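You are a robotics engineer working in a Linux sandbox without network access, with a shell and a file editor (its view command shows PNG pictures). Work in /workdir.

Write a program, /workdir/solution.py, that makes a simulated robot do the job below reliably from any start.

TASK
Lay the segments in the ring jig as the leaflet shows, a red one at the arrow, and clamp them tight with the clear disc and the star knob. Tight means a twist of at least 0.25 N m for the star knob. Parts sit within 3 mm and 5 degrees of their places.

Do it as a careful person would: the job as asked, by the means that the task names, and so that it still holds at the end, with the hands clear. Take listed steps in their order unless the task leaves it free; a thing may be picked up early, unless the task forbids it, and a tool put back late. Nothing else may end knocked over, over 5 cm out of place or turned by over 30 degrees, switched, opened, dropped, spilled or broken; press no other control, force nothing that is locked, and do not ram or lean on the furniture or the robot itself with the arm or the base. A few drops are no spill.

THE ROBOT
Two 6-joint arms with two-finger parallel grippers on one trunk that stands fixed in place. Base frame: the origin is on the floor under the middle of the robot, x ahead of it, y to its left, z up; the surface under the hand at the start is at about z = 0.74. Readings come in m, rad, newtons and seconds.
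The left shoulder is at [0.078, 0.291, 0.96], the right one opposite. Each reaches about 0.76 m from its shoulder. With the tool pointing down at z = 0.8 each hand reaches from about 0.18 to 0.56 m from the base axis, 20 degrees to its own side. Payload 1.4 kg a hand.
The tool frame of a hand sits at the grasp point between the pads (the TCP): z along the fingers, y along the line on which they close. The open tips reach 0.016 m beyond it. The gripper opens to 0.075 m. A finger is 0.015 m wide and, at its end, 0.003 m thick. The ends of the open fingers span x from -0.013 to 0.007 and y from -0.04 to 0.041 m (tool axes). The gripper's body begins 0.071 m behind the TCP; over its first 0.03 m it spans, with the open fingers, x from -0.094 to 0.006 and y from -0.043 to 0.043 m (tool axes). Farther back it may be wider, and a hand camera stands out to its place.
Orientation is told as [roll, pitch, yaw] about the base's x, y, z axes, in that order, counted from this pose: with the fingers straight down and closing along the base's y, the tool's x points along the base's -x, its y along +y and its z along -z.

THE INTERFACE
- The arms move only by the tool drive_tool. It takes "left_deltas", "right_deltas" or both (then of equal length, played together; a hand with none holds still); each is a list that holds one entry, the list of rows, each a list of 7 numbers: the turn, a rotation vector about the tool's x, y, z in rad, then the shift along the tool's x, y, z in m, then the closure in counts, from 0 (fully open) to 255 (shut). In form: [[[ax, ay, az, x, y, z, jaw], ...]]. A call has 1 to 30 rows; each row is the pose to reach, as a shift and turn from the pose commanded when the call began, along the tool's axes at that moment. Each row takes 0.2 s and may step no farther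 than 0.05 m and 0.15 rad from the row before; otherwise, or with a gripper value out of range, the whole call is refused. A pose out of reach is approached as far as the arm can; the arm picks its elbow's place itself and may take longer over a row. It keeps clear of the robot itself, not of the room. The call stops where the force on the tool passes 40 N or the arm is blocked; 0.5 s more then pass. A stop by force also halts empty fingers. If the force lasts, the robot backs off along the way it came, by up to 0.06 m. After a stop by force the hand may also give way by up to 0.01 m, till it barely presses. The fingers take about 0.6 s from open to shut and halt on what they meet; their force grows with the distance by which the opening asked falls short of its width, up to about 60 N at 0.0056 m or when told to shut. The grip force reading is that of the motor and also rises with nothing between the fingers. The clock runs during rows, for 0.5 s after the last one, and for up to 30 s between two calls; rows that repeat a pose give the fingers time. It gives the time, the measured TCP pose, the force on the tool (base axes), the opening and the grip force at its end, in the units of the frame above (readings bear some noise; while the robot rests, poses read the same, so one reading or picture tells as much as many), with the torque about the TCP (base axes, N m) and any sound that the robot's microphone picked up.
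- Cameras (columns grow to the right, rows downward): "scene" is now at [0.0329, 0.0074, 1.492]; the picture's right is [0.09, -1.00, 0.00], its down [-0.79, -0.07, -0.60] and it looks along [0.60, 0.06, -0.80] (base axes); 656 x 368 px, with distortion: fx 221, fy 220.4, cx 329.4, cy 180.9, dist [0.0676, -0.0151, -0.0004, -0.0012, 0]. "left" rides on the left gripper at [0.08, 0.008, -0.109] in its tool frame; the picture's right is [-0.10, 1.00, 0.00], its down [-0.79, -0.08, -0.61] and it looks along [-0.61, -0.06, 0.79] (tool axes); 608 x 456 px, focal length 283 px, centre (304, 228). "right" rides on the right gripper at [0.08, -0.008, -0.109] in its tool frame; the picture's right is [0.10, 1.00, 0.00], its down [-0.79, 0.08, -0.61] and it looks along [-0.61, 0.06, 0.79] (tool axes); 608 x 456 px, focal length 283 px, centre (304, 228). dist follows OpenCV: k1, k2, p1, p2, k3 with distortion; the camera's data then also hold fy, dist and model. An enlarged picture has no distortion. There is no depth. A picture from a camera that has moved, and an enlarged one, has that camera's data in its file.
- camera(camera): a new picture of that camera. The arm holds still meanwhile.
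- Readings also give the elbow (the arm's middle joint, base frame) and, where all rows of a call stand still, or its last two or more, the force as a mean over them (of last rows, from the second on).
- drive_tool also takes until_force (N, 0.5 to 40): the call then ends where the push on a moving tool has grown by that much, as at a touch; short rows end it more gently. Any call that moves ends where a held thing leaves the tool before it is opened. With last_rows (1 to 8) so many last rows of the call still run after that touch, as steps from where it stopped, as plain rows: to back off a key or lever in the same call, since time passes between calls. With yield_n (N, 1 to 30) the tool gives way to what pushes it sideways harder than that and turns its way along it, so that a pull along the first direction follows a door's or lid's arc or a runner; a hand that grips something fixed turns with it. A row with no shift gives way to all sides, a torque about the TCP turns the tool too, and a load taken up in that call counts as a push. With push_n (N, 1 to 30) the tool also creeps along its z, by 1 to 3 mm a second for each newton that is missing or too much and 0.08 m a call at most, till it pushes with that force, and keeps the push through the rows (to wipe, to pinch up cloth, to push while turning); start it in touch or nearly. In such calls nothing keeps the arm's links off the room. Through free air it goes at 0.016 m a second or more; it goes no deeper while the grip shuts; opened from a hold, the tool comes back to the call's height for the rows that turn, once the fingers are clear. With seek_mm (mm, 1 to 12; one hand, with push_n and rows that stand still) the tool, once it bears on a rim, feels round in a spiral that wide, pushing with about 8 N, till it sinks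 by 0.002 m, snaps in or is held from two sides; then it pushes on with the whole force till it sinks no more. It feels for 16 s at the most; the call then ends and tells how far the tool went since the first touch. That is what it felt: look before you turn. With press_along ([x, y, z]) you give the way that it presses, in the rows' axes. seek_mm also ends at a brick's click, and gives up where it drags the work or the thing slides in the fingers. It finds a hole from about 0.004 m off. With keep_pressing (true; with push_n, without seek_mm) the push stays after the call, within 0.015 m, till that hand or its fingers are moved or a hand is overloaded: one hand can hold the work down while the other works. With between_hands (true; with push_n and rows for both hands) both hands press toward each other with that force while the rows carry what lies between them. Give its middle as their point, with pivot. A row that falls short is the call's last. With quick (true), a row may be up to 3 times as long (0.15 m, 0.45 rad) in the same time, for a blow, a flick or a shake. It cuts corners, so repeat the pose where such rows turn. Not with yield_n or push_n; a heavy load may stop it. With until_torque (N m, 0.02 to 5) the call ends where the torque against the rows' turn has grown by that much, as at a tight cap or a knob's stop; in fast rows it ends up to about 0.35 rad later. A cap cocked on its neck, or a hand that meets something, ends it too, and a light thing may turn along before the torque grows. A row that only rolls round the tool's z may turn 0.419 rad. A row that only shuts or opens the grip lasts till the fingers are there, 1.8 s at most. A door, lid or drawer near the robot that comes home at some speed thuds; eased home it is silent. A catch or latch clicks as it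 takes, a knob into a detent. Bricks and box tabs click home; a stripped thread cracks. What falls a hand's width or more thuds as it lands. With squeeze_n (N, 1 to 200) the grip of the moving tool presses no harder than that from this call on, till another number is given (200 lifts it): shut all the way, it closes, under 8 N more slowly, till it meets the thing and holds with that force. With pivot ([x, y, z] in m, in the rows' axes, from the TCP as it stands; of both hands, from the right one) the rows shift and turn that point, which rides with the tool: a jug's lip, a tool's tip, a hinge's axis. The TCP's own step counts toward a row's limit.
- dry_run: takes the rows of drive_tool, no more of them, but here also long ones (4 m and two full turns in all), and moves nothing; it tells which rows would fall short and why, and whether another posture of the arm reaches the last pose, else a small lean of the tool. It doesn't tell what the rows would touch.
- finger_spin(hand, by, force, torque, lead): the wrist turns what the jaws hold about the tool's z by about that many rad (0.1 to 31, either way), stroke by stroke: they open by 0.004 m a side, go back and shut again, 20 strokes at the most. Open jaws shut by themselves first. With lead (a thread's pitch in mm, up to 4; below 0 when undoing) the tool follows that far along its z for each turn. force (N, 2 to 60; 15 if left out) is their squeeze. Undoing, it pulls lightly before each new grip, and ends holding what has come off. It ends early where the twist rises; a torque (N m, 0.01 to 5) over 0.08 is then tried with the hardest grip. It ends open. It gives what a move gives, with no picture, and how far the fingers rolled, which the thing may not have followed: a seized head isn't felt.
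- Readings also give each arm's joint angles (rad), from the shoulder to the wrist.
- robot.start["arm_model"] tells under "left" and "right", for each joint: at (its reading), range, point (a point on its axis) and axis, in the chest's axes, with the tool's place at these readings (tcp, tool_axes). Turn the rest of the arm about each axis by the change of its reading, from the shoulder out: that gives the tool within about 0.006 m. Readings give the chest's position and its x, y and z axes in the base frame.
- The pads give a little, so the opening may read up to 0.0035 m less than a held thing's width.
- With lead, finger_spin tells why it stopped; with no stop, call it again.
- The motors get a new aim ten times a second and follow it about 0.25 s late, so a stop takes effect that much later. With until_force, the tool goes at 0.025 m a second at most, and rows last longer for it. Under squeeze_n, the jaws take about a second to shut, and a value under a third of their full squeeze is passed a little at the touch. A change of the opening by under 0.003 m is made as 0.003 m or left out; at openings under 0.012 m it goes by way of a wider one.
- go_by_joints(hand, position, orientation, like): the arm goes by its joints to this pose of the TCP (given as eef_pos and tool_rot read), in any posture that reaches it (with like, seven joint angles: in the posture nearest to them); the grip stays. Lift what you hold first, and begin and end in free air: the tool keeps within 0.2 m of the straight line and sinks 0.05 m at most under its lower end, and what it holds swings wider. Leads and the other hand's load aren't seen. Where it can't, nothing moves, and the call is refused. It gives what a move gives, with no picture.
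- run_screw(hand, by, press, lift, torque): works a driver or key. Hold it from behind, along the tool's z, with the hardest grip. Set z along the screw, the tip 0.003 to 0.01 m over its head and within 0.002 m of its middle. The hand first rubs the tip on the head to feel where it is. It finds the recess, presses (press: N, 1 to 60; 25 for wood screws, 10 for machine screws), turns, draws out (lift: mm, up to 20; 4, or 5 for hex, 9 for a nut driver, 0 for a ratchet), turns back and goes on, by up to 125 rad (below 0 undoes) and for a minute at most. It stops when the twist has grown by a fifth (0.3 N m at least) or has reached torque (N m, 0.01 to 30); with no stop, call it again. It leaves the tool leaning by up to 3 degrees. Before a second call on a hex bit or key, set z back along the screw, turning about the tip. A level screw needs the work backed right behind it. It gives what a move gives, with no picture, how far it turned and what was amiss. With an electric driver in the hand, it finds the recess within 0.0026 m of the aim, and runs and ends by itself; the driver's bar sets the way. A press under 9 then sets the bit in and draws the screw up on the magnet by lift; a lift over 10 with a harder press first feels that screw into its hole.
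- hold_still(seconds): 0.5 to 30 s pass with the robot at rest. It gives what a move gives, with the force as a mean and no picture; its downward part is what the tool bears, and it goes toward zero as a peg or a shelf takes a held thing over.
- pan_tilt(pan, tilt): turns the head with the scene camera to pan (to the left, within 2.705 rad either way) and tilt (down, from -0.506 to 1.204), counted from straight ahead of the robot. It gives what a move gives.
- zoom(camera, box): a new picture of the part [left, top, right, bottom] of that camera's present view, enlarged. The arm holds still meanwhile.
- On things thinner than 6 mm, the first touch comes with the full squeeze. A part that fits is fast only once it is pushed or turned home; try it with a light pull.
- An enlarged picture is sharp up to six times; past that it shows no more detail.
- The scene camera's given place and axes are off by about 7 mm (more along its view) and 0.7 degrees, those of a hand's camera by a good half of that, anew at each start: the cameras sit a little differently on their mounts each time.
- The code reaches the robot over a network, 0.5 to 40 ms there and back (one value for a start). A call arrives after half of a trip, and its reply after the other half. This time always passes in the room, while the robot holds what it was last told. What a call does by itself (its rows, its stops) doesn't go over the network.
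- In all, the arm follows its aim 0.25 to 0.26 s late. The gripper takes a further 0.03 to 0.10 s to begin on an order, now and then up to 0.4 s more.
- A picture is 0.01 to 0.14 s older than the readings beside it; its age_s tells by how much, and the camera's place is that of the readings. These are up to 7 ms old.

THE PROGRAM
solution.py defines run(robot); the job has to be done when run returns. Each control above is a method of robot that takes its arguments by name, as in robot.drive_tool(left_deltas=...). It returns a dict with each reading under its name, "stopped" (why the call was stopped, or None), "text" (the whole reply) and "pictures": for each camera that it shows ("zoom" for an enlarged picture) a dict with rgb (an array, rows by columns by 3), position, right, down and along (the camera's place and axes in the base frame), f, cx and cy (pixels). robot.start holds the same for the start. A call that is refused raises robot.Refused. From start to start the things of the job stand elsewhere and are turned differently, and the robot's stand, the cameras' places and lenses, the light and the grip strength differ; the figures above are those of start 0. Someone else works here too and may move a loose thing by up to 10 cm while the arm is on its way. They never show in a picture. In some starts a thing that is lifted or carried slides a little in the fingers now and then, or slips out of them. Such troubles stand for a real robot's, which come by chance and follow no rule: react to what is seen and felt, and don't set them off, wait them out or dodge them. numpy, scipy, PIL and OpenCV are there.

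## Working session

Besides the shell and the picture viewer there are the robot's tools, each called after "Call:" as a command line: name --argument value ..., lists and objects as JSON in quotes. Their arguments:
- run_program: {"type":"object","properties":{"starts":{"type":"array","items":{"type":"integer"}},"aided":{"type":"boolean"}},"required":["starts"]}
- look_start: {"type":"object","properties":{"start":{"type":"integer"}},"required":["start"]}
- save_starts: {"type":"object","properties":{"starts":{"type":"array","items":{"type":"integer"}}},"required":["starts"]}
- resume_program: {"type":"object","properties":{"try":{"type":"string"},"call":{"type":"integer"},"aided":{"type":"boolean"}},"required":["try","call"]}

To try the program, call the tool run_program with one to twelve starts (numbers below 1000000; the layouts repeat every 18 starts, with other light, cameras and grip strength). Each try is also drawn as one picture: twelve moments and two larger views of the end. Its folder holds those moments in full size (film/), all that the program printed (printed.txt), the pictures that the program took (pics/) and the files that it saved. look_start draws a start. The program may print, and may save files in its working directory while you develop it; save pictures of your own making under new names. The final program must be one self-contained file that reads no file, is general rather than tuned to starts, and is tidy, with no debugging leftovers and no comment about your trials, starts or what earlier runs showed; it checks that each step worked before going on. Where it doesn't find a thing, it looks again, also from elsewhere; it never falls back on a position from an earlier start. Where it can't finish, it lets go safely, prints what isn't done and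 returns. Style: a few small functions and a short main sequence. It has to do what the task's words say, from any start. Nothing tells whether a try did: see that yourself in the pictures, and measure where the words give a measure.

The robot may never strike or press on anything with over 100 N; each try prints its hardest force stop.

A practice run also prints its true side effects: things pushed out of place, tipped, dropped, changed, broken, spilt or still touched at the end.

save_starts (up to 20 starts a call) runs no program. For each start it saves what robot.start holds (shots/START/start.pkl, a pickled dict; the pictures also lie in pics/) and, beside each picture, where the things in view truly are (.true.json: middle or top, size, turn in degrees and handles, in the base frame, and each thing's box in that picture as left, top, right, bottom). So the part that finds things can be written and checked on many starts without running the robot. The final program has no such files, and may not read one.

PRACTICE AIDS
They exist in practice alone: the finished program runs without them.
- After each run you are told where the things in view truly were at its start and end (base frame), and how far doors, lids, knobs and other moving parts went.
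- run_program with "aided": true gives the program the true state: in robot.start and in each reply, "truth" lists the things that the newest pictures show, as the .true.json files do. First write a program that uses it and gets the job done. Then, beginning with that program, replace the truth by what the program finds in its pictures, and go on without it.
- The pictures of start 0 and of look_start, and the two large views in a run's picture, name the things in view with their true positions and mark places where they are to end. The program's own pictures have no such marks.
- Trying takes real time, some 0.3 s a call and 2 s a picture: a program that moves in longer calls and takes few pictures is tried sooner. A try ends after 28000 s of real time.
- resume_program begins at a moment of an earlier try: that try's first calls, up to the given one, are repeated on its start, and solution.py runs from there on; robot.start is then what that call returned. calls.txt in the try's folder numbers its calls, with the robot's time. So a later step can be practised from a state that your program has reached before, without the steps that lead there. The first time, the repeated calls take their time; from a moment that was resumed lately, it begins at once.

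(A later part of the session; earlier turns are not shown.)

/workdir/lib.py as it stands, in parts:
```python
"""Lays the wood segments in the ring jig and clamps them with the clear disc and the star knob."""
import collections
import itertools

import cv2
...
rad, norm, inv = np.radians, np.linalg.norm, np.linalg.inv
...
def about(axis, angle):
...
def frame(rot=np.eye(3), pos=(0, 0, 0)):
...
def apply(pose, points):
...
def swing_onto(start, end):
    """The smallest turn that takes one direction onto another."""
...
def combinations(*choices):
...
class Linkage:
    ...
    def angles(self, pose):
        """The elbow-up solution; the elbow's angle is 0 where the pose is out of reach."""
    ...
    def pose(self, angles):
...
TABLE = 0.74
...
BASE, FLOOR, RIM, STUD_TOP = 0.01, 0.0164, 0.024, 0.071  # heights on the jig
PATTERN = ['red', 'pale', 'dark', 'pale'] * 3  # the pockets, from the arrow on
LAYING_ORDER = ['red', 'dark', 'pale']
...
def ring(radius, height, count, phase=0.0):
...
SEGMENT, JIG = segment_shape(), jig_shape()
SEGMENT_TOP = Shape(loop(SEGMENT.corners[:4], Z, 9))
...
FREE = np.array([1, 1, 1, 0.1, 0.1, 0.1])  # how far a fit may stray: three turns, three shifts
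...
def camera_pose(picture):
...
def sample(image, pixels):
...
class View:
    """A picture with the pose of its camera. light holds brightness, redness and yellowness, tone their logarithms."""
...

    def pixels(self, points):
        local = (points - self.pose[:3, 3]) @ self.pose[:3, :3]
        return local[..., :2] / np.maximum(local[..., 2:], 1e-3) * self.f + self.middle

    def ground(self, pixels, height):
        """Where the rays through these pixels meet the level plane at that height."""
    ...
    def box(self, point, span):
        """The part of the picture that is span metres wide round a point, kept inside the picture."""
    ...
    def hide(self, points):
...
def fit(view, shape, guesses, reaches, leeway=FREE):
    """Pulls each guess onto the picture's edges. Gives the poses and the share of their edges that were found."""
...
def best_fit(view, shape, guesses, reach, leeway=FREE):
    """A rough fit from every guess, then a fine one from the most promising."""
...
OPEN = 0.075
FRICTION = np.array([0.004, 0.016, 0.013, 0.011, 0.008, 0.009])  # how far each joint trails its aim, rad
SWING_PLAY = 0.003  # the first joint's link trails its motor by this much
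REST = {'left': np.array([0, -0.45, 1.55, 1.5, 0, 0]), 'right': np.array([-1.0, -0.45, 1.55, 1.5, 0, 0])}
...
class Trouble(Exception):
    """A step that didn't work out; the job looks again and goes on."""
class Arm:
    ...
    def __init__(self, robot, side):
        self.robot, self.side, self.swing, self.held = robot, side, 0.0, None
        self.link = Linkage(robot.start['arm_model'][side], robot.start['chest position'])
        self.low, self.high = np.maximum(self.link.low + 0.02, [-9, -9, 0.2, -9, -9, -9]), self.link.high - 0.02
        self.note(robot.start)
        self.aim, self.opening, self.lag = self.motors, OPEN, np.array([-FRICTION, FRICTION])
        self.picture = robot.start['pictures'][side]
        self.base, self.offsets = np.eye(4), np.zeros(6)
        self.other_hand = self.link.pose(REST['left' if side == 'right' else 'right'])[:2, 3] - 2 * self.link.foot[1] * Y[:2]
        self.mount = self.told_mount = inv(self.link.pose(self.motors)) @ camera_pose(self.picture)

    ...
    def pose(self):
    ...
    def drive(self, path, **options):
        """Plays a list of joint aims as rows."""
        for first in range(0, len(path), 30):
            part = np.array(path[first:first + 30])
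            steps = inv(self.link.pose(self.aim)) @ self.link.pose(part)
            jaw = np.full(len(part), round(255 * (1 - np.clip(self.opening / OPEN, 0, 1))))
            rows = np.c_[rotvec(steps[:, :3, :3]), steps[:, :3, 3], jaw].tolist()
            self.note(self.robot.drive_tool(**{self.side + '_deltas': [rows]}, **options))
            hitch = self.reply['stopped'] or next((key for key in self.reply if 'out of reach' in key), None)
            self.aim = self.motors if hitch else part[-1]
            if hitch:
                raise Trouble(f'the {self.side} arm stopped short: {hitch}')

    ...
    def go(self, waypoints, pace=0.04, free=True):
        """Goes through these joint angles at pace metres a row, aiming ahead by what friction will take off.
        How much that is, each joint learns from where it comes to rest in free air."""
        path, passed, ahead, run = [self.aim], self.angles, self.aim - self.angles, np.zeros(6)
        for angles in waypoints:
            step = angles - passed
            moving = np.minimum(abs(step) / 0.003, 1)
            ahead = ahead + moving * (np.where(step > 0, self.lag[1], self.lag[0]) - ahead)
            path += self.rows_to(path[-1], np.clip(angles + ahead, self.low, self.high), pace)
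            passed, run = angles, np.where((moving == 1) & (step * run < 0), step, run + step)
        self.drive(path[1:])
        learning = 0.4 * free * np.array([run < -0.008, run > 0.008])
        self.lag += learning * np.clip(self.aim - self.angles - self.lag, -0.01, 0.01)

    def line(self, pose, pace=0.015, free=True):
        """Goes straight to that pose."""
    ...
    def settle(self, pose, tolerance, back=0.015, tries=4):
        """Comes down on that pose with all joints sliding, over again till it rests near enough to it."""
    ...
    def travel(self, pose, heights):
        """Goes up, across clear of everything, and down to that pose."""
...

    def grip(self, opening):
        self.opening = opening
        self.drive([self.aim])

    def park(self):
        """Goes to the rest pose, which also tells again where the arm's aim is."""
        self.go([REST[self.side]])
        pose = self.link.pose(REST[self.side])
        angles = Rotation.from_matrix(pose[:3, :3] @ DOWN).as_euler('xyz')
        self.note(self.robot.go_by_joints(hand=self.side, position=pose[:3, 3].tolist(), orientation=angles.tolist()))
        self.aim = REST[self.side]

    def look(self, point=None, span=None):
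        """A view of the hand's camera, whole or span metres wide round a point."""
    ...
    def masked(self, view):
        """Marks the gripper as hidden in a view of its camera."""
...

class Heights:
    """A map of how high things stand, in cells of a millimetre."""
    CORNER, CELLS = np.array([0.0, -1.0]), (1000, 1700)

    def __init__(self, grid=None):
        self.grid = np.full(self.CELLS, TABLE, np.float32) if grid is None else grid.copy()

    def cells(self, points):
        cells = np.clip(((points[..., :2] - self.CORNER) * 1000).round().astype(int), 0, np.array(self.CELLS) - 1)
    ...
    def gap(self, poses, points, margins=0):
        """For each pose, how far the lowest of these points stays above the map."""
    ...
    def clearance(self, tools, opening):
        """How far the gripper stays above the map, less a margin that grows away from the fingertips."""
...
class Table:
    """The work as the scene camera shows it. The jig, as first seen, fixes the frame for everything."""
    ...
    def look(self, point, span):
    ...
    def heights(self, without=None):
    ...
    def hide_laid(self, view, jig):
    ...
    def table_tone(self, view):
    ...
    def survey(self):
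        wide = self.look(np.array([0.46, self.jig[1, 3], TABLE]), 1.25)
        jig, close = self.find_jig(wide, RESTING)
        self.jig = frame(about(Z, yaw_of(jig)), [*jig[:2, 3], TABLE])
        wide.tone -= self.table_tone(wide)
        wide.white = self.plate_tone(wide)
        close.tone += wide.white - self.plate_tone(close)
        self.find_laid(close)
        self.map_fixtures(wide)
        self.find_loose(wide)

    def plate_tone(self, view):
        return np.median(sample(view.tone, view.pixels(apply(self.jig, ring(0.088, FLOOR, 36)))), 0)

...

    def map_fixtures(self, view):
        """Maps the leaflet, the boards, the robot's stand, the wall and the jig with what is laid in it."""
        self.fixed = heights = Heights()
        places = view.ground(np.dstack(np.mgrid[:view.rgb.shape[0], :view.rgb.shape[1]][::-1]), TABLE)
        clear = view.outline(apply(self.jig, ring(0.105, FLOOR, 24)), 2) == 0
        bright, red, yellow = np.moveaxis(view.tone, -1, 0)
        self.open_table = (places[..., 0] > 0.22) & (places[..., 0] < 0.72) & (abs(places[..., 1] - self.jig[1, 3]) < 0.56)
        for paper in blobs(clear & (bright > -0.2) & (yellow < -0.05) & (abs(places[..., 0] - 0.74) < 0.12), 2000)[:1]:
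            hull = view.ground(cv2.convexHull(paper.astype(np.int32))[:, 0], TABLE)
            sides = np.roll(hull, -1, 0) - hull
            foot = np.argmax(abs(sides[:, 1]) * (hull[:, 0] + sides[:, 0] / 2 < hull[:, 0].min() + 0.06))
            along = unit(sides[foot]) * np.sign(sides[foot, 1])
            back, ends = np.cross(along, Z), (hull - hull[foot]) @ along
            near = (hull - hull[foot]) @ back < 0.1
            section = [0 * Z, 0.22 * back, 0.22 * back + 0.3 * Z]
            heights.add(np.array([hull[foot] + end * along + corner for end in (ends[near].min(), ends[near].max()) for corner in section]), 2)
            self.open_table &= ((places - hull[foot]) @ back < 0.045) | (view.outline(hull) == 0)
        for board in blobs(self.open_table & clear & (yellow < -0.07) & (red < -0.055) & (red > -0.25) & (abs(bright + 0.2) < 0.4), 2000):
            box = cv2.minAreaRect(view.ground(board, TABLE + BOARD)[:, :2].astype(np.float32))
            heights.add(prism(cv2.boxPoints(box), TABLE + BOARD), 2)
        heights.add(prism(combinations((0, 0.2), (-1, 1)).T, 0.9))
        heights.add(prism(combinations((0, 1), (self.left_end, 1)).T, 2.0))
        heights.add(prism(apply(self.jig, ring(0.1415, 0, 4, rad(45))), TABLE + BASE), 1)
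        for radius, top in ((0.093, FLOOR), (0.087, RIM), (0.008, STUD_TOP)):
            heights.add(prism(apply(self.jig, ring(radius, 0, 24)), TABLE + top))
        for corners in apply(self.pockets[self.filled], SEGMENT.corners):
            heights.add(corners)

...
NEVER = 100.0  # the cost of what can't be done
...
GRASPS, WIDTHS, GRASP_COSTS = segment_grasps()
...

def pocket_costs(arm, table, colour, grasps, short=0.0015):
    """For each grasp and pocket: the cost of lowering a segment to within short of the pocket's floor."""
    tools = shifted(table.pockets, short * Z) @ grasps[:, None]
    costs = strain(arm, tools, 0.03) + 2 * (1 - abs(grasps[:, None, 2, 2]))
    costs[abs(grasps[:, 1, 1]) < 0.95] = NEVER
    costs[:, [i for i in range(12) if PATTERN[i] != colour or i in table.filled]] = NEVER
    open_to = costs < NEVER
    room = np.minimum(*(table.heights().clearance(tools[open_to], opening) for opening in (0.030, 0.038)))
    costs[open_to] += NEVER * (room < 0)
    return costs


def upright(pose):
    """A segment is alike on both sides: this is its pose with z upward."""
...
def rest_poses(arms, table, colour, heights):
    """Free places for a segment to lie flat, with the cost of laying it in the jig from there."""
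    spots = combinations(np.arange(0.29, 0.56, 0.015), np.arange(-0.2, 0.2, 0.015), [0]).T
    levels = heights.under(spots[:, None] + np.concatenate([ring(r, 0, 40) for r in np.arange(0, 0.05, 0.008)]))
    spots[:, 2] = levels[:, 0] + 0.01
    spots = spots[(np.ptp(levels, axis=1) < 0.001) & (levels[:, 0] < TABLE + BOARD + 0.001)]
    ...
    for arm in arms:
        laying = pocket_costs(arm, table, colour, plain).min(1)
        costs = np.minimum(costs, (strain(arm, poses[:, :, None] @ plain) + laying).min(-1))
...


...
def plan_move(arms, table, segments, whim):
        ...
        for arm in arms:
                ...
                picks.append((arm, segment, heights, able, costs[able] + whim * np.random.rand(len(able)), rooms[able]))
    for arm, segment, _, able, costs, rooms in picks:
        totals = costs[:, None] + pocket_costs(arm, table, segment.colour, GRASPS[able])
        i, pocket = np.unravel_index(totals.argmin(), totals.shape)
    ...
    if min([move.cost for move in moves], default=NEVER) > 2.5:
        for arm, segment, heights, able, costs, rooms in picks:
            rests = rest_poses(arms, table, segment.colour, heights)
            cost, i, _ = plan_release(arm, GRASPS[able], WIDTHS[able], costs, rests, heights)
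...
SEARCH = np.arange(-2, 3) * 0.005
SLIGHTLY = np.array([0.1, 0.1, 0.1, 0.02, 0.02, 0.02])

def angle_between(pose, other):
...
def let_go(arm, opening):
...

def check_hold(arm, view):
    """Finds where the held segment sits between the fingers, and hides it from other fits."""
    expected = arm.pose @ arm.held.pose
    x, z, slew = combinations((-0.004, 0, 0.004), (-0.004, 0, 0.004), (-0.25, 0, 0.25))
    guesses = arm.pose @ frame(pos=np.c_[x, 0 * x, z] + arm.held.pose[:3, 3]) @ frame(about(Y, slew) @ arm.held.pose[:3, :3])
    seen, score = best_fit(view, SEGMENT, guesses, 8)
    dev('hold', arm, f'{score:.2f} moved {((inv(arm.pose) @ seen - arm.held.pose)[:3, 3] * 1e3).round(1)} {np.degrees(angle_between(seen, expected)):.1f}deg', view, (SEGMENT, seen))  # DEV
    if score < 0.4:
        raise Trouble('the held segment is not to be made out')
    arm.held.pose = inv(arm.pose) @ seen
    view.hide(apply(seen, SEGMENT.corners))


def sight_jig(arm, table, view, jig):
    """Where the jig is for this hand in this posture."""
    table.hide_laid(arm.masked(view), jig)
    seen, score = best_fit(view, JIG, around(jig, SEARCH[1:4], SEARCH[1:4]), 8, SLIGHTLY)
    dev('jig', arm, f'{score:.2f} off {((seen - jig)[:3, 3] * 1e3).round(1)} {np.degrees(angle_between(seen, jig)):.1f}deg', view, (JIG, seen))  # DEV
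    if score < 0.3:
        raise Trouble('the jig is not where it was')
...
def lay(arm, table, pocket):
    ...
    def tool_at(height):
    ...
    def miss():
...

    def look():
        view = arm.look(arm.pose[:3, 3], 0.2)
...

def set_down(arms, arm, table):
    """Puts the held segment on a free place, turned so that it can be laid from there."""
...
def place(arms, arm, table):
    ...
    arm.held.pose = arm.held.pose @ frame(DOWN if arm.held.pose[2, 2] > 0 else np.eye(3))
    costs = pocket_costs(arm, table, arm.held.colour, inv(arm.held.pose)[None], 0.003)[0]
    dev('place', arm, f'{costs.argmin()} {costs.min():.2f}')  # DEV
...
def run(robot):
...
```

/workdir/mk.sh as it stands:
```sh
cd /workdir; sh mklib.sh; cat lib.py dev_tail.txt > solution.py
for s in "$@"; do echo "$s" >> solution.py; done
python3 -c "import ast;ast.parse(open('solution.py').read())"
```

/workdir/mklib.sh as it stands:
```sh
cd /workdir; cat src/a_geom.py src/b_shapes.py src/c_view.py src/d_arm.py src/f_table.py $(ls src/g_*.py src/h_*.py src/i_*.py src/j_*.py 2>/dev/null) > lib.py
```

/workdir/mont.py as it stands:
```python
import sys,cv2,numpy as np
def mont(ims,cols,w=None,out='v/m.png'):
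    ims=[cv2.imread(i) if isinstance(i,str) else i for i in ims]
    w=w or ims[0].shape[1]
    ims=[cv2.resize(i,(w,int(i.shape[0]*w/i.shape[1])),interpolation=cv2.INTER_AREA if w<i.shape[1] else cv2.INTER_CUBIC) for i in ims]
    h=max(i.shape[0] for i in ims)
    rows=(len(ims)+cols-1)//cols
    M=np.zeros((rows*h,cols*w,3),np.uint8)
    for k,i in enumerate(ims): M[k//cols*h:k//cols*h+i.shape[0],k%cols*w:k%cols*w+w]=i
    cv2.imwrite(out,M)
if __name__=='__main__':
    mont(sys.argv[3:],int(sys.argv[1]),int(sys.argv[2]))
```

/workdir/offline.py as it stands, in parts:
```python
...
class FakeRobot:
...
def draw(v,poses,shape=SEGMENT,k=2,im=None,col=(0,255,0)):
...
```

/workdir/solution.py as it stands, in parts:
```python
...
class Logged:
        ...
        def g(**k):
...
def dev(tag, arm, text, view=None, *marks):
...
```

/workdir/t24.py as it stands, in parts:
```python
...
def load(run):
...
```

```bash
cd /workdir && python3 - <<'E'
import glob,json
from mont import mont
fs=sorted(glob.glob('runs/016_start7/pics/*_zoom.json'))
sc=[f for f in fs if json.load(open(f))['position'][2]>1.3]
print([f[-13:-10] for f in sc]); print(json.load(open(sc[-1])))
mont([f.replace('json','png') for f in sc[-4:]],2,900)
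E
```

```text
['008', '009', '010', '011', '012', '013', '014', '015', '016', '017', '018', '102', '103', '141', '142', '180', '181', '206', '207', '208', '259', '260', '348', '349', '374', '375', '416', '417', '429', '430', '431', '495', '496', '515', '516', '537', '538', '539', '580', '581', '665', '666', '734', '735', '805', '806', '888', '889']
{'position': [0.0273, -0.0111, 1.4859], 'right': [-0.1493, -0.9888, 0.0], 'down': [-0.8316, 0.1256, -0.5411], 'along': [0.535, -0.0808, -0.841], 'f': 1503.6, 'cx': 336.3, 'cy': 170.3, 'age_s': 0.029}
```

View /workdir/v/m.png

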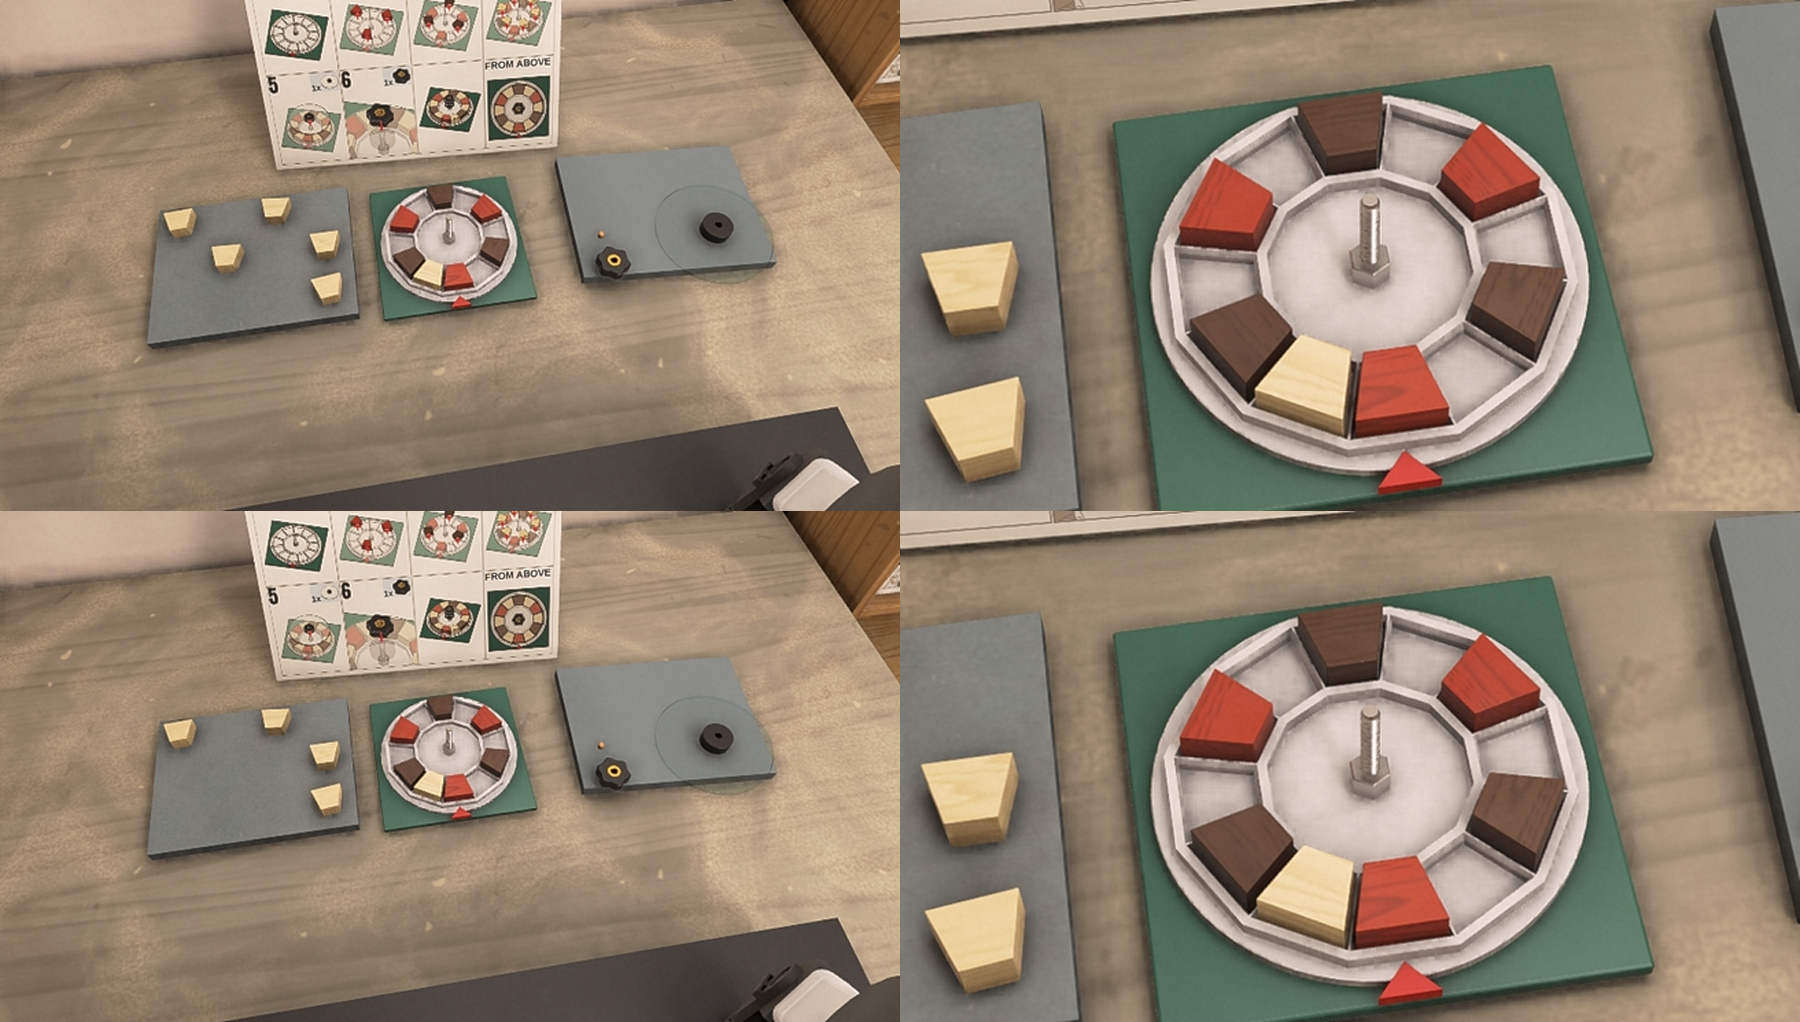

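```bash
cd /workdir && cat > t27.py <<'E'
from offline import *
import glob,json
np.set_printoptions(precision=2,suppress=True,linewidth=190,floatmode='fixed',sign=' ')
def show(s,T,wide):
    pl=T.plate_tone(wide); tb=T.table_tone(wide)
    places = combinations(np.arange(0.24, 0.32, 0.005), np.arange(-0.3, 0.3, 0.005), [TABLE]).T
    t=sample(wide.tone, wide.pixels(places + T.jig[1, 3] * Y))-pl
    o=f'{s} table {tb-pl} +{np.percentile(t,99,0)-(tb-pl)}'
    for c in LAYING_ORDER:
        ts=[np.median(sample(wide.tone,wide.pixels(apply(upright(g.pose),SEGMENT_TOP.points*[.6,.6,1]))),0)-pl for g in T.loose if g.colour==c and abs(g.pose[2,2])>.95]
        if ts: o+=f' {c} {np.min(ts,0)}{np.max(ts,0)}' if c=='pale' else f' {c} {np.mean(ts,0)}'
    print(o)
for s in (19,20,21,24,28,32,33,35):
    d=pickle.load(open(f'runs/010_start{s}/data.pkl','rb')); T=Table(FakeRobot(d)); T.survey()
    show(s,T,T.look(np.array([0.46, T.jig[1, 3], TABLE]), 1.25))
def pic(n):
    p=json.load(open(f'runs/016_start7/pics/{n}_zoom.json')); p['rgb']=cv2.imread(f'runs/016_start7/pics/{n}_zoom.png')[...,::-1].copy(); return p
d['wide']=pic('010'); d['tiles']=[pic(f'0{n}') for n in range(11,19)]
T=Table(FakeRobot(d)); T.survey(); show(7,T,T.look(np.array([0.46, T.jig[1, 3], TABLE]), 1.25))
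E
python3 t27.py
```

```text
19 table [-0.35  0.05  0.12] +[ 0.23  0.01  0.02] red [-0.78  0.75  0.19] dark [-0.88  0.22  0.13] pale [-0.01  0.08  0.25][ 0.01  0.09  0.26]
20 table [-0.37  0.05  0.12] +[ 0.22  0.01  0.02] red [-0.81  0.79  0.22] dark [-1.02  0.25  0.17] pale [-0.04  0.07  0.23][ 0.03  0.08  0.27]
21 table [-0.37  0.06  0.12] +[ 0.27  0.01  0.03] red [-0.74  0.77  0.19] dark [-0.93  0.24  0.15] pale [ 0.03  0.05  0.24][ 0.06  0.06  0.25]
24 table [-0.36  0.04  0.11] +[ 0.28  0.01  0.02] red [-0.79  0.77  0.19] dark [-0.99  0.23  0.14] pale [-0.03  0.08  0.24][ 0.05  0.10  0.25]
28 table [-0.42  0.06  0.13] +[ 0.19  0.01  0.02] red [-0.85  0.82  0.24] dark [-1.07  0.27  0.17] pale [-0.08  0.06  0.25][-0.03  0.08  0.28]
32 table [-0.39  0.05  0.11] +[ 0.30  0.01  0.02] red [-0.78  0.75  0.18] dark [-0.98  0.23  0.14] pale [-0.01  0.07  0.23][ 0.03  0.08  0.24]
33 table [-0.37  0.05  0.12] +[ 0.27  0.03  0.10] red [-0.77  0.77  0.22] dark [-0.97  0.23  0.16] pale [-0.04  0.06  0.20][ 0.03  0.08  0.25]
35 table [-0.35  0.05  0.12] +[ 0.16  0.01  0.03] red [-0.77  0.77  0.21] dark [-1.02  0.23  0.15] pale [-0.05  0.06  0.19][ 0.03  0.07  0.25]
7 table [-0.38  0.07  0.13] +[ 0.20  0.02  0.02] red [-0.80  0.80  0.23] dark [-0.98  0.26  0.17] pale [-0.05  0.05  0.22][-0.01  0.07  0.26]
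```

```bash
cd /workdir && cat >> offline.py <<'E'
import json,glob
class Replay:
    """serves the scene zooms of a run by nearest view"""
    def __init__(s,run):
        s.run=run; s.all=[]
        for f in sorted(glob.glob(f'runs/{run}/pics/*.json')):
            if 'true' in f: continue
            p=json.load(open(f))
            if p['position'][2]>1.3: p['n']=int(f.split('/')[-1].split('_')[0]); p['file']=f.replace('json','png'); p['kind']=f[-9:-5]; s.all.append(p)
        s.whole=[p for p in s.all if p['kind']!='zoom'][-1]; s.since=0
    def load(s,p): return dict(p,rgb=cv2.imread(p['file'])[...,::-1].copy())
    def pan_tilt(s,**k): pass
    def camera(s,**k): return {'pictures':{'scene':s.load(s.whole)}}
    def zoom(s,camera,box):
        w=View(s.load(s.whole),camera_pose(s.whole)); p=w.ground(np.reshape(box,(2,2)).mean(0),TABLE+.02); f=w.f*656/(box[2]-box[0])
        def off(t):
            l=(p-t['position'])@camera_pose(t)[:3,:3]
            return norm(l[:2]/l[2]*t['f']+[t['cx']-328,t['cy']-184])+1000*abs(np.log(t['f']/f))+(0 if s.since<=t['n']<s.since+12 else 300)
        return {'pictures':{'zoom':s.load(min((t for t in s.all if t['kind']=='zoom'),key=off))}}
E
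cat > t28.py <<'E'
from offline import *
import sys
np.set_printoptions(precision=2,suppress=True,linewidth=190,floatmode='fixed',sign=' ')
def find_laid(self, view):
    poses, scores = fit(view, SEGMENT_TOP, self.pockets, [5, 4, 3, 2], np.array([0.005, 0.005, 0.1, 0.003, 0.003, 0.0003]))
    tones = np.median(sample(view.tone, view.pixels(apply(self.pockets, SEGMENT_TOP.points * [0.6, 0.6, 1]))), 1)
    print(scores); print(norm((poses - self.pockets)[:, :3, 3], axis=1)*1e3); print(tones.T)
    cv2.imwrite('v/m.png',draw(view,poses,SEGMENT_TOP,3)); old(self,view); print(self.filled)
old=Table.find_laid; Table.find_laid=find_laid
r=Replay(sys.argv[1]); r.since=8; T=Table(r)
for n in sys.argv[2:]: r.since=int(n); T.survey(); print([(s.colour,s.pose[:3,3]) for s in T.loose])
E
python3 t28.py 016_start7 805
```

```text
[ 0.91  0.28  0.78  0.39  0.89  0.43  0.79  0.43  0.87  0.33  0.85  0.84]
[ 0.42  1.67  0.36  0.89  0.30  1.86  0.21  1.73  0.43  1.92  0.69  0.51]
[[-0.25 -0.01 -0.41  0.25 -0.34  0.29 -0.52  0.22 -0.34  0.18 -0.48  0.41]
 [ 0.65 -0.03  0.17 -0.04  0.69 -0.05  0.17 -0.04  0.71 -0.05  0.15 -0.03]
 [ 0.07 -0.11  0.02 -0.12  0.08 -0.12  0.03 -0.11  0.09 -0.11  0.00  0.04]]
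[0, 2, 4, 6, 8, 10]
[('pale', array([ 0.55,  0.27,  0.77])), ('pale', array([ 0.48,  0.21,  0.77])), ('pale', array([ 0.42,  0.08,  0.77])), ('pale', array([ 0.55,  0.15,  0.77])), ('pale', array([ 0.49,  0.08,  0.77]))]
```

```bash
cd /workdir && python3 - <<'E'
p='src/d_arm.py'; s=open(p).read()
s=s.replace("""        self.drive(path[1:])
        learning = 0.4 * free * np.array([run < -0.008, run > 0.008])
""","""        self.drive(path[1:])
        if abs(run[0]) > 2 * SWING_PLAY:
            self.angles[0] = self.swing = self.motors[0] - np.copysign(SWING_PLAY, run[0])
        learning = 0.4 * (free and self.aim_known) * np.array([run < -0.008, run > 0.008])
""")
s=s.replace("""            self.aim = self.motors if hitch else part[-1]
""","""            self.aim, self.aim_known = (self.motors, False) if hitch or options else (part[-1], self.aim_known)
""")
s=s.replace("        self.aim = REST[self.side]\n","        self.aim, self.aim_known = REST[self.side], True\n")
s=s.replace("self.aim, self.opening, self.lag = self.motors, OPEN, np.array([-FRICTION, FRICTION])","self.aim, self.aim_known, self.opening, self.lag = self.motors, False, OPEN, np.array([-FRICTION, FRICTION])")
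s=s.replace("""    def grip(self, opening):""","""    def feel(self, push, reach):
        \"\"\"Presses straight down and feels round, reach millimetres wide, till what is held sinks in.\"\"\"
        self.drive([self.aim] * 2, push_n=push, seek_mm=reach, press_along=(-self.pose[2, :3]).tolist())

    def grip(self, opening):""")
open(p,'w').write(s)

p='src/f_table.py'; s=open(p).read()
s=s.replace("""        wide.white = self.plate_tone(wide)
        close.tone += wide.white - self.plate_tone(close)
""","")
old=s[s.index("    def plate_tone(self"):s.index("    def map_fixtures")]
new='''    def find_laid(self, view):
        """Which pockets hold a segment of their colour that sits well down in them."""
        poses, scores = fit(view, SEGMENT_TOP, self.pockets, [5, 4, 3, 2], np.array([0.005, 0.005, 0.1, 0.003, 0.003, 0.0003]))
        plate = np.median(sample(view.tone, view.pixels(apply(self.jig, ring(0.088, FLOOR, 36)))), 0)
        tones = np.median(sample(view.tone, view.pixels(apply(self.pockets, SEGMENT_TOP.points * [0.6, 0.6, 1]))), 1) - plate
        kinds = [min(TONES, key=lambda kind: norm((tone - TONES[kind]) * [0.15, 1, 1])) for tone in tones]
        offsets = norm((poses - self.pockets)[:, :3, 3], axis=1)
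        dev('laid', None, f'{"".join(k[0] for k in kinds)} {scores.round(2)} {(offsets * 1e3).round(1)}', view, (SEGMENT_TOP, poses))  # DEV
        self.filled = [i for i in range(12) if kinds[i] == PATTERN[i] and scores[i] > 0.55 and offsets[i] < 0.002]

'''
s=s.replace(old,new)
s=s.replace("class Heights:","TONES = {'red': (-0.7, 0.76, 0.2), 'dark': (-0.85, 0.23, 0.15), 'pale': (0, 0.06, 0.19), 'empty': (-0.1, 0, 0)}  # beside the plate's\n\n\nclass Heights:",1)
open(p,'w').write(s)

p='src/h_plan.py'; s=open(p).read()
s=s.replace("""    costs[:, [i for i in range(12) if PATTERN[i] != colour or i in table.filled]] = NEVER
    open_to = costs < NEVER
    room = np.minimum(*(table.heights().clearance(tools[open_to], opening) for opening in (0.030, 0.038)))
""","""    blocked = heights.gap(table.pockets, SEGMENT_TOP.points * 0.8) < 0.005
    costs[:, blocked | (np.array(PATTERN) != colour)] = NEVER
    open_to = costs < NEVER
    room = np.minimum(*(heights.clearance(tools[open_to], opening) for opening in (0.030, 0.038)))
""")
s=s.replace("def pocket_costs(arm, table, colour, grasps, short=0.0015):","def pocket_costs(arm, table, colour, heights, grasps, short=0.0015):")
s=s.replace("pocket_costs(arm, table, colour, plain)","pocket_costs(arm, table, colour, heights, plain)")
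s=s.replace("for arm, segment, _, able, costs, rooms in picks:\n        totals = costs[:, None] + pocket_costs(arm, table, segment.colour, GRASPS[able])","for arm, segment, heights, able, costs, rooms in picks:\n        totals = costs[:, None] + pocket_costs(arm, table, segment.colour, heights, GRASPS[able])")
open(p,'w').write(s)

p='src/i_act.py'; s=open(p).read()
old=s[s.index("def check_hold"):s.index("def sight_jig")]
new='''def check_hold(arm, view):
    """Finds where the held segment sits between the fingers. Faces that lie on the pads can only slide on them."""
    pose, leeway = arm.held.pose, FREE
    if arm.width < 0.033:
        closing = pose[:3, abs(pose[1, :3]).argmax()]
        pose, leeway = frame(swing_onto(closing * np.sign(closing[1]), Y) @ pose[:3, :3], pose[:3, 3] * [1, 0, 1]), ON_PADS
    x, z, slew = combinations((-0.004, 0, 0.004), (-0.004, 0, 0.004), (-0.25, 0, 0.25))
    guesses = frame(about(Y, slew) @ pose[:3, :3], pose[:3, 3] + np.c_[x, 0 * x, z])
    seen, score = best_fit(view.seen_from(arm.mount), SEGMENT, guesses, 8, leeway)
    dev('hold', arm, f'{score:.2f} moved {((seen - arm.held.pose)[:3, 3] * 1e3).round(1)} {np.degrees(angle_between(seen, arm.held.pose)):.1f}deg', view, (SEGMENT, arm.pose @ seen))  # DEV
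    if score < 0.4:
        raise Trouble('the held segment is not to be made out')
    arm.held.pose = seen


'''
s=s.replace(old,new)
s=s.replace("SLIGHTLY =","ON_PADS = np.array([0.005, 1, 0.005, 0.1, 0.0003, 0.1])\nSLIGHTLY =")
s=s.replace("    table.hide_laid(arm.masked(view), jig)\n","    table.hide_laid(arm.masked(view), jig)\n    if arm.held:\n        view.hide(apply(arm.pose, arm.held.corners))\n")
old=s[s.index("    def look():"):s.index("def set_down")]
new='''    def look(free=True):
        view = arm.look(arm.pose[:3, 3], 0.2)
        if free:
            check_hold(arm, view)
        return sight_jig(arm, table, view, jig)

    jig = table.jig
    arm.travel(tool_at(0.032), table.heights())
    jig = look()
    arm.settle(tool_at(0.012), 0.001)
    jig = look()
    dev('above', arm, f'{(miss().mean(0) * 1e3).round(1)}')  # DEV
    if norm(miss().mean(0)[:2]) > 0.0014:
        arm.settle(tool_at(0.012), 0.001)
    arm.line(tool_at(-0.002), 0.005, free=False)
    dev('down', arm, f'{(miss().mean(0) * 1e3).round(1)}')  # DEV
    jig = look(free=False)
    dev('seen', arm, f'{(miss().mean(0) * 1e3).round(1)} top {miss()[:, 2].max() * 1e3:.1f}')  # DEV
    if miss()[:, 2].max() > 0.0035:
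        arm.feel(10, 4)
        dev('felt', arm, f'{(miss().mean(0) * 1e3).round(1)} {arm.reply["text"][:0]} {[k for k in arm.reply if not k.startswith(("left_", "right_"))]} {arm.reply["text"][-300:]!r}')  # DEV
        jig = look(free=False)
        dev('seen', arm, f'{(miss().mean(0) * 1e3).round(1)} top {miss()[:, 2].max() * 1e3:.1f}')  # DEV
    if miss()[:, 2].max() > 0.005:
        raise Trouble('the segment does not go into its pocket')
    let_go(arm, 0.038)


'''
s=s.replace(old,new)
s=s.replace("pocket_costs(arm, table, arm.held.colour, inv(","pocket_costs(arm, table, arm.held.colour, table.heights(), inv(")
open(p,'w').write(s)

p='src/c_view.py'; s=open(p).read()
s=s.replace("    def pixels(self, points):",'''    def seen_from(self, pose):
        """The same picture, with its camera's pose given in another frame."""
        view = copy.copy(self)
        view.pose = pose
        return view

    def pixels(self, points):''')
open(p,'w').write(s)
p='src/a_geom.py'; s=open(p).read()
s=s.replace("import collections\n","import collections\nimport copy\n"); open(p,'w').write(s)
E
echo "def dev(*a): pass" > /dev/null; sed -i 's|> lib.py|> lib0.py; (cat lib0.py; echo "def dev(*a): pass") > lib.py|' mklib.sh; sed -i 's/cat lib.py dev_tail/cat lib0.py dev_tail/' mk.sh; sh mk.sh
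cat > lg.sh <<'E'
# condensed log
grep -v " hold \| jig \| cal \| laid \| take " runs/$1/dev.txt | sed 's/^\[\([0-9]*\) [0-9]*s\]/\1/; s/  */ /g; s/ d[0-9]*_[a-z]*.jpg//' | cut -c1-${2:-90} | awk '/survey/{printf "\n"} {printf "%s| ", $0}'; echo
E
```

```text
(no output)
```

Call:
run_program --starts '[7]' --aided true

```text
start 7: the program ran to its end; ended at 964 s after 620 calls; force stops 0; side effects: sr maple11 is still touched; picture: runs/019_start7/film.png
truly, at the start (base frame, m): ring jig middle [0.48, -0.09, 0.775], turned -90.0 degrees; red wood segment middle [0.49, 0.138, 0.768], turned -96.0 degrees; pale wood segment middle [0.424, 0.266, 0.768], turned -86.0 degrees; dark wood segment middle [0.556, 0.202, 0.768], turned -90.0 degrees; pale wood segment middle [0.424, 0.074, 0.768], turned -83.0 degrees; red wood segment middle [0.424, 0.202, 0.768], turned -93.0 degrees; pale wood segment middle [0.556, 0.138, 0.768], turned -96.0 degrees; dark wood segment middle [0.49, 0.266, 0.768], turned -86.0 degrees; pale wood segment middle [0.49, 0.074, 0.768], turned -90.0 degrees; red wood segment middle [0.57, 0.06, 0.768], turned 83.0 degrees; pale wood segment middle [0.49, 0.202, 0.768], turned -93.0 degrees; dark wood segment middle [0.424, 0.138, 0.768], turned -96.0 degrees; pale wood segment middle [0.556, 0.266, 0.768], turned -86.0 degrees; press disc middle [0.432, -0.445, 0.769], turned -122.0 degrees; star knob middle [0.401, -0.292, 0.769], turned -117.0 degrees; segment board middle [0.49, 0.17, 0.749], turned -90.0 degrees
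truly, at the end (base frame, m): ring jig middle [0.48, -0.09, 0.775], turned -90.0 degrees; red wood segment middle [0.511, -0.035, 0.766], turned -30.0 degrees; pale wood segment middle [0.426, -0.059, 0.766], turned 60.0 degrees; dark wood segment middle [0.543, -0.09, 0.766], turned -90.0 degrees; pale wood segment middle [0.426, -0.121, 0.766], turned 120.0 degrees; red wood segment middle [0.417, -0.09, 0.766], turned 90.0 degrees; pale wood segment middle [0.556, 0.138, 0.768], turned -96.0 degrees; dark wood segment middle [0.448, -0.035, 0.766], turned 30.0 degrees; pale wood segment middle [0.48, -0.153, 0.766], turned -180.0 degrees; red wood segment middle [0.512, -0.145, 0.766], turned -150.0 degrees; pale wood segment middle [0.534, -0.121, 0.766], turned -120.0 degrees; dark wood segment middle [0.448, -0.145, 0.766], turned 150.0 degrees; pale wood segment middle [0.278, 0.297, 1.079], turned 2.0 degrees; press disc middle [0.432, -0.445, 0.769], turned -122.0 degrees; star knob middle [0.401, -0.292, 0.769], turned -117.0 degrees; segment board middle [0.49, 0.17, 0.749], turned -90.0 degrees
TROUBLE the segment does not go into its pocket
TROUBLE the jig is not where it was
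TROUBLE the jig is not where it was
TROUBLE the left arm stopped short: stopped in row 2 (left hand): it sank and bears again, or is held from two sides; the commanded pose is now the measured one
TROUBLE the jig is not where it was
```

```bash
cd /workdir && sh lg.sh 019_start7 70
```

```text
51 calibrated l [8, np.float64(0.7), array([-0. , -0.2, -0.1, 0.3]), a| 85 calibrated r [8, np.float64(0.41), array([ 0.6, 0.4, -0.2, -0.1]), | 
87 survey filled [] loose rrrdddpppppp | 87 move l red at [0.419 0.209 0.768] cost 1.7 w 0.03 room 0.009 pocket| 95 grip l width 0.0292 miss [-1.3 -0.1 -1.2] | 98 place l 0 0.47 | 108 above l [ 0.6 -0.6 11.9] | 109 down l [-1. 0.6 2.3] | 111 seen l [-0.8 0.3 2. ] top 2.2 | 
118 survey filled [0] loose rrdddpppppp | 118 move l red at [0.486 0.146 0.768] cost 1.8 w 0.03 room 0.009 pocke| 126 grip l width 0.0292 miss [-2.3 -0.3 -1.8] | 129 place l 8 0.70 | 137 above l [-0.4 0.3 12.2] | 138 down l [ 0.7 -0.2 0.8] | 140 seen l [1. 0.1 1.6] top 1.6 | 
147 survey filled [0, 8] loose rdddpppppp | 147 move l red at [0.566 0.068 0.768] cost 5.2 w 0.038 room 0.009 pock| 155 grip l width 0.0360 miss [ 0.4 0.3 -1.5] | 158 place l 0 100.00 | 
169 survey filled [0, 8] loose dddppppppr | 169 move r red at [ 0.321 -0.008 0.75 ] cost 0.8 w 0.03 room 0.009 poc| 178 grip r width 0.0292 miss [-0.9 -0.2 -2. ] | 181 place r 4 0.07 | 188 above r [ 0.9 1. 12.9] | 189 down r [1.4 0.2 6.5] | 191 seen r [1.4 0.6 6.8] top 6.9 | 192 felt r [-1.2 1.4 2.5] ['stopped', 'text', 't', "right joints allow| 194 seen r [-1. 0.4 3.2] top 3.8 | 
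201 survey filled [0, 4, 8] loose dddpppppp | 201 move l dark at [0.484 0.274 0.768] cost 0.9 w 0.03 room 0.009 pock| 209 grip l width 0.0292 miss [0.5 0.7 0.9] | 212 place l 10 0.30 | 222 above l [-0.1 0.6 10.4] | 223 down l [-0.5 0.3 -1.3] | 225 seen l [-0.4 0.4 -0.8] top -0.6 | 
232 survey filled [0, 4, 8, 10] loose ddpppppp | 232 move r dark at [0.42 0.145 0.768] cost 2.1 w 0.03 room 0.009 pocke| 240 grip r width 0.0292 miss [ 0.4 -1. -0.9] | 243 place r 2 0.64 | 253 above r [ 1.9 1.1 11.5] | 258 down r [-1. -0.8 2.6] | 260 seen r [-0.7 -0.4 2.7] top 2.7 | 
267 survey filled [0, 2, 4, 8, 10] loose dpppppp | 267 move l dark at [0.551 0.21 0.768] cost 3.5 w 0.03 room 0.009 pocke| 275 grip l width 0.0292 miss [-0. 0. 2.8] | 278 place l 0 100.00 | 
289 survey filled [0, 2, 4, 8, 10] loose ppppppd | 289 move r dark at [ 0.322 -0.007 0.75 ] cost 1.5 w 0.03 room 0.009 po| 296 grip r width 0.0292 miss [-1.1 -0.1 -0.3] | 299 place r 6 0.76 | 309 above r [-1.3 -1.4 9.4] | 313 down r [ 0.3 0.2 -0.8] | 315 seen r [ 0.4 0.3 -0.7] top -0.7 | 
322 survey filled [0, 2, 4, 6, 8, 10] loose pppppp | 322 move l pale at [0.418 0.273 0.768] cost 1.0 w 0.03 room 0.009 pock| 329 grip l width 0.0292 miss [-1.2 -1.2 -0.4] | 332 place l 11 0.58 | 342 above l [ 0.3 1.1 11.6] | 343 down l [-0.1 -0.1 1.6] | 345 seen l [ 0.7 -0.6 1.3] top 1.3 | 
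352 survey filled [0, 2, 4, 6, 8, 10, 11] loose ppppp | 352 move r pale at [0.42 0.081 0.768] cost 1.3 w 0.03 room 0.009 pocke| 359 grip r width 0.0289 miss [-1.7 -0.5 -5.3] | 362 place r 0 100.00 | 
373 survey filled [0, 2, 4, 6, 8, 10, 11] loose ppppp | 373 move r pale at [ 0.318 -0.058 0.75 ] cost 0.6 w 0.03 room 0.009 po| 380 grip r width 0.0292 miss [-0.7 -0.4 -0.7] | 383 place r 1 0.01 | 392 above r [ 0.5 0.1 11.3] | 393 down r [1.6 0.1 6.7] | 395 seen r [2.1 0.2 7.1] top 7.3 | 396 felt r [ 4.4 -1.2 7.1] ['stopped', 'text', 't', "right joints allo| 398 seen r [ 3. -1.5 7.3] top 8.0 | 
403 survey filled [0, 2, 4, 6, 8, 10, 11] loose pppp | 405 place r 1 0.01 | 412 above r [-0.9 0.8 13.1] | 413 down r [ 0.1 -0.5 0.6] | 415 seen r [-0.3 -0.6 0.6] top 0.7 | 
422 survey filled [0, 1, 2, 4, 6, 8, 10, 11] loose pppp | 422 move l pale at [0.486 0.082 0.768] cost 1.5 w 0.03 room 0.009 pock| 429 grip l width 0.0289 miss [-0.8 0.5 -1.2] | 432 place l 0 100.00 | 
443 survey filled [0, 1, 2, 4, 6, 8, 10, 11] loose pppp | 443 move r pale at [ 0.322 -0.002 0.75 ] cost 0.7 w 0.03 room 0.009 po| 450 grip r width 0.0292 miss [-1.8 -1.3 -1.5] | 453 place r 3 0.05 | 463 above r [-2.1 0.4 13.3] | 466 down r [1.9 0.8 5.8] | 468 seen r [1.9 1.1 6.2] top 6.4 | 469 felt r [-2.2 0.4 1.1] ['stopped', 'text', 't', "right joints allow| 471 seen r [-1.6 0.3 1.4] top 1.9 | 
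478 survey filled [0, 1, 2, 3, 4, 6, 8, 10, 11] loose ppp | 478 move l pale at [0.485 0.21 0.768] cost 1.5 w 0.03 room 0.009 pocke| 486 grip l width 0.0289 miss [-2. -0.1 -2.9] | 489 place l 0 100.00 | 
500 survey filled [0, 1, 2, 3, 4, 6, 8, 10, 11] loose ppp | 500 move r pale at [0.323 0.072 0.75 ] cost 1.3 w 0.03 room 0.009 pock| 507 grip r width 0.0292 miss [0. 0.3 0.3] | 510 place r 5 0.21 | 517 above r [-0. -1.1 11. ] | 518 down r [-0.8 0.2 0.7] | 520 seen r [-1.5 -0. 0.9] top 1.0 | 
527 survey filled [0, 1, 2, 3, 4, 5, 6, 8, 10, 11] loose pp | 527 move l pale at [0.55 0.274 0.768] cost 1.9 w 0.03 room 0.009 pocke| 536 grip l width 0.0289 miss [-0. 1.9 0.7] | 539 place l 9 0.46 | 548 above l [ 1.7 3.1 12.6] | 553 down l [ 0.7 -0.1 0.1] | 
560 survey filled [0, 1, 2, 3, 4, 5, 6, 8, 10, 11] loose p | 562 place l 9 0.47 | 570 above l [ 1.4 0.2 11.4] | 572 down l [ 0.8 -0.7 0.9] | 
579 survey filled [0, 1, 2, 3, 4, 5, 6, 8, 10, 11] loose p | 581 place l 9 0.46 | 591 above l [ 5.1 -0.3 13. ] | 593 down l [-0.1 0.1 5.5] | 595 seen l [ 0.2 -0.4 6.1] top 6.1 | 
601 survey filled [0, 1, 2, 3, 4, 5, 6, 8, 10, 11] loose p | 603 place l 9 0.49 | 613 above l [ 2.9 -0.5 12.4] | 615 down l [ 1. -0.7 0.3] | 
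```

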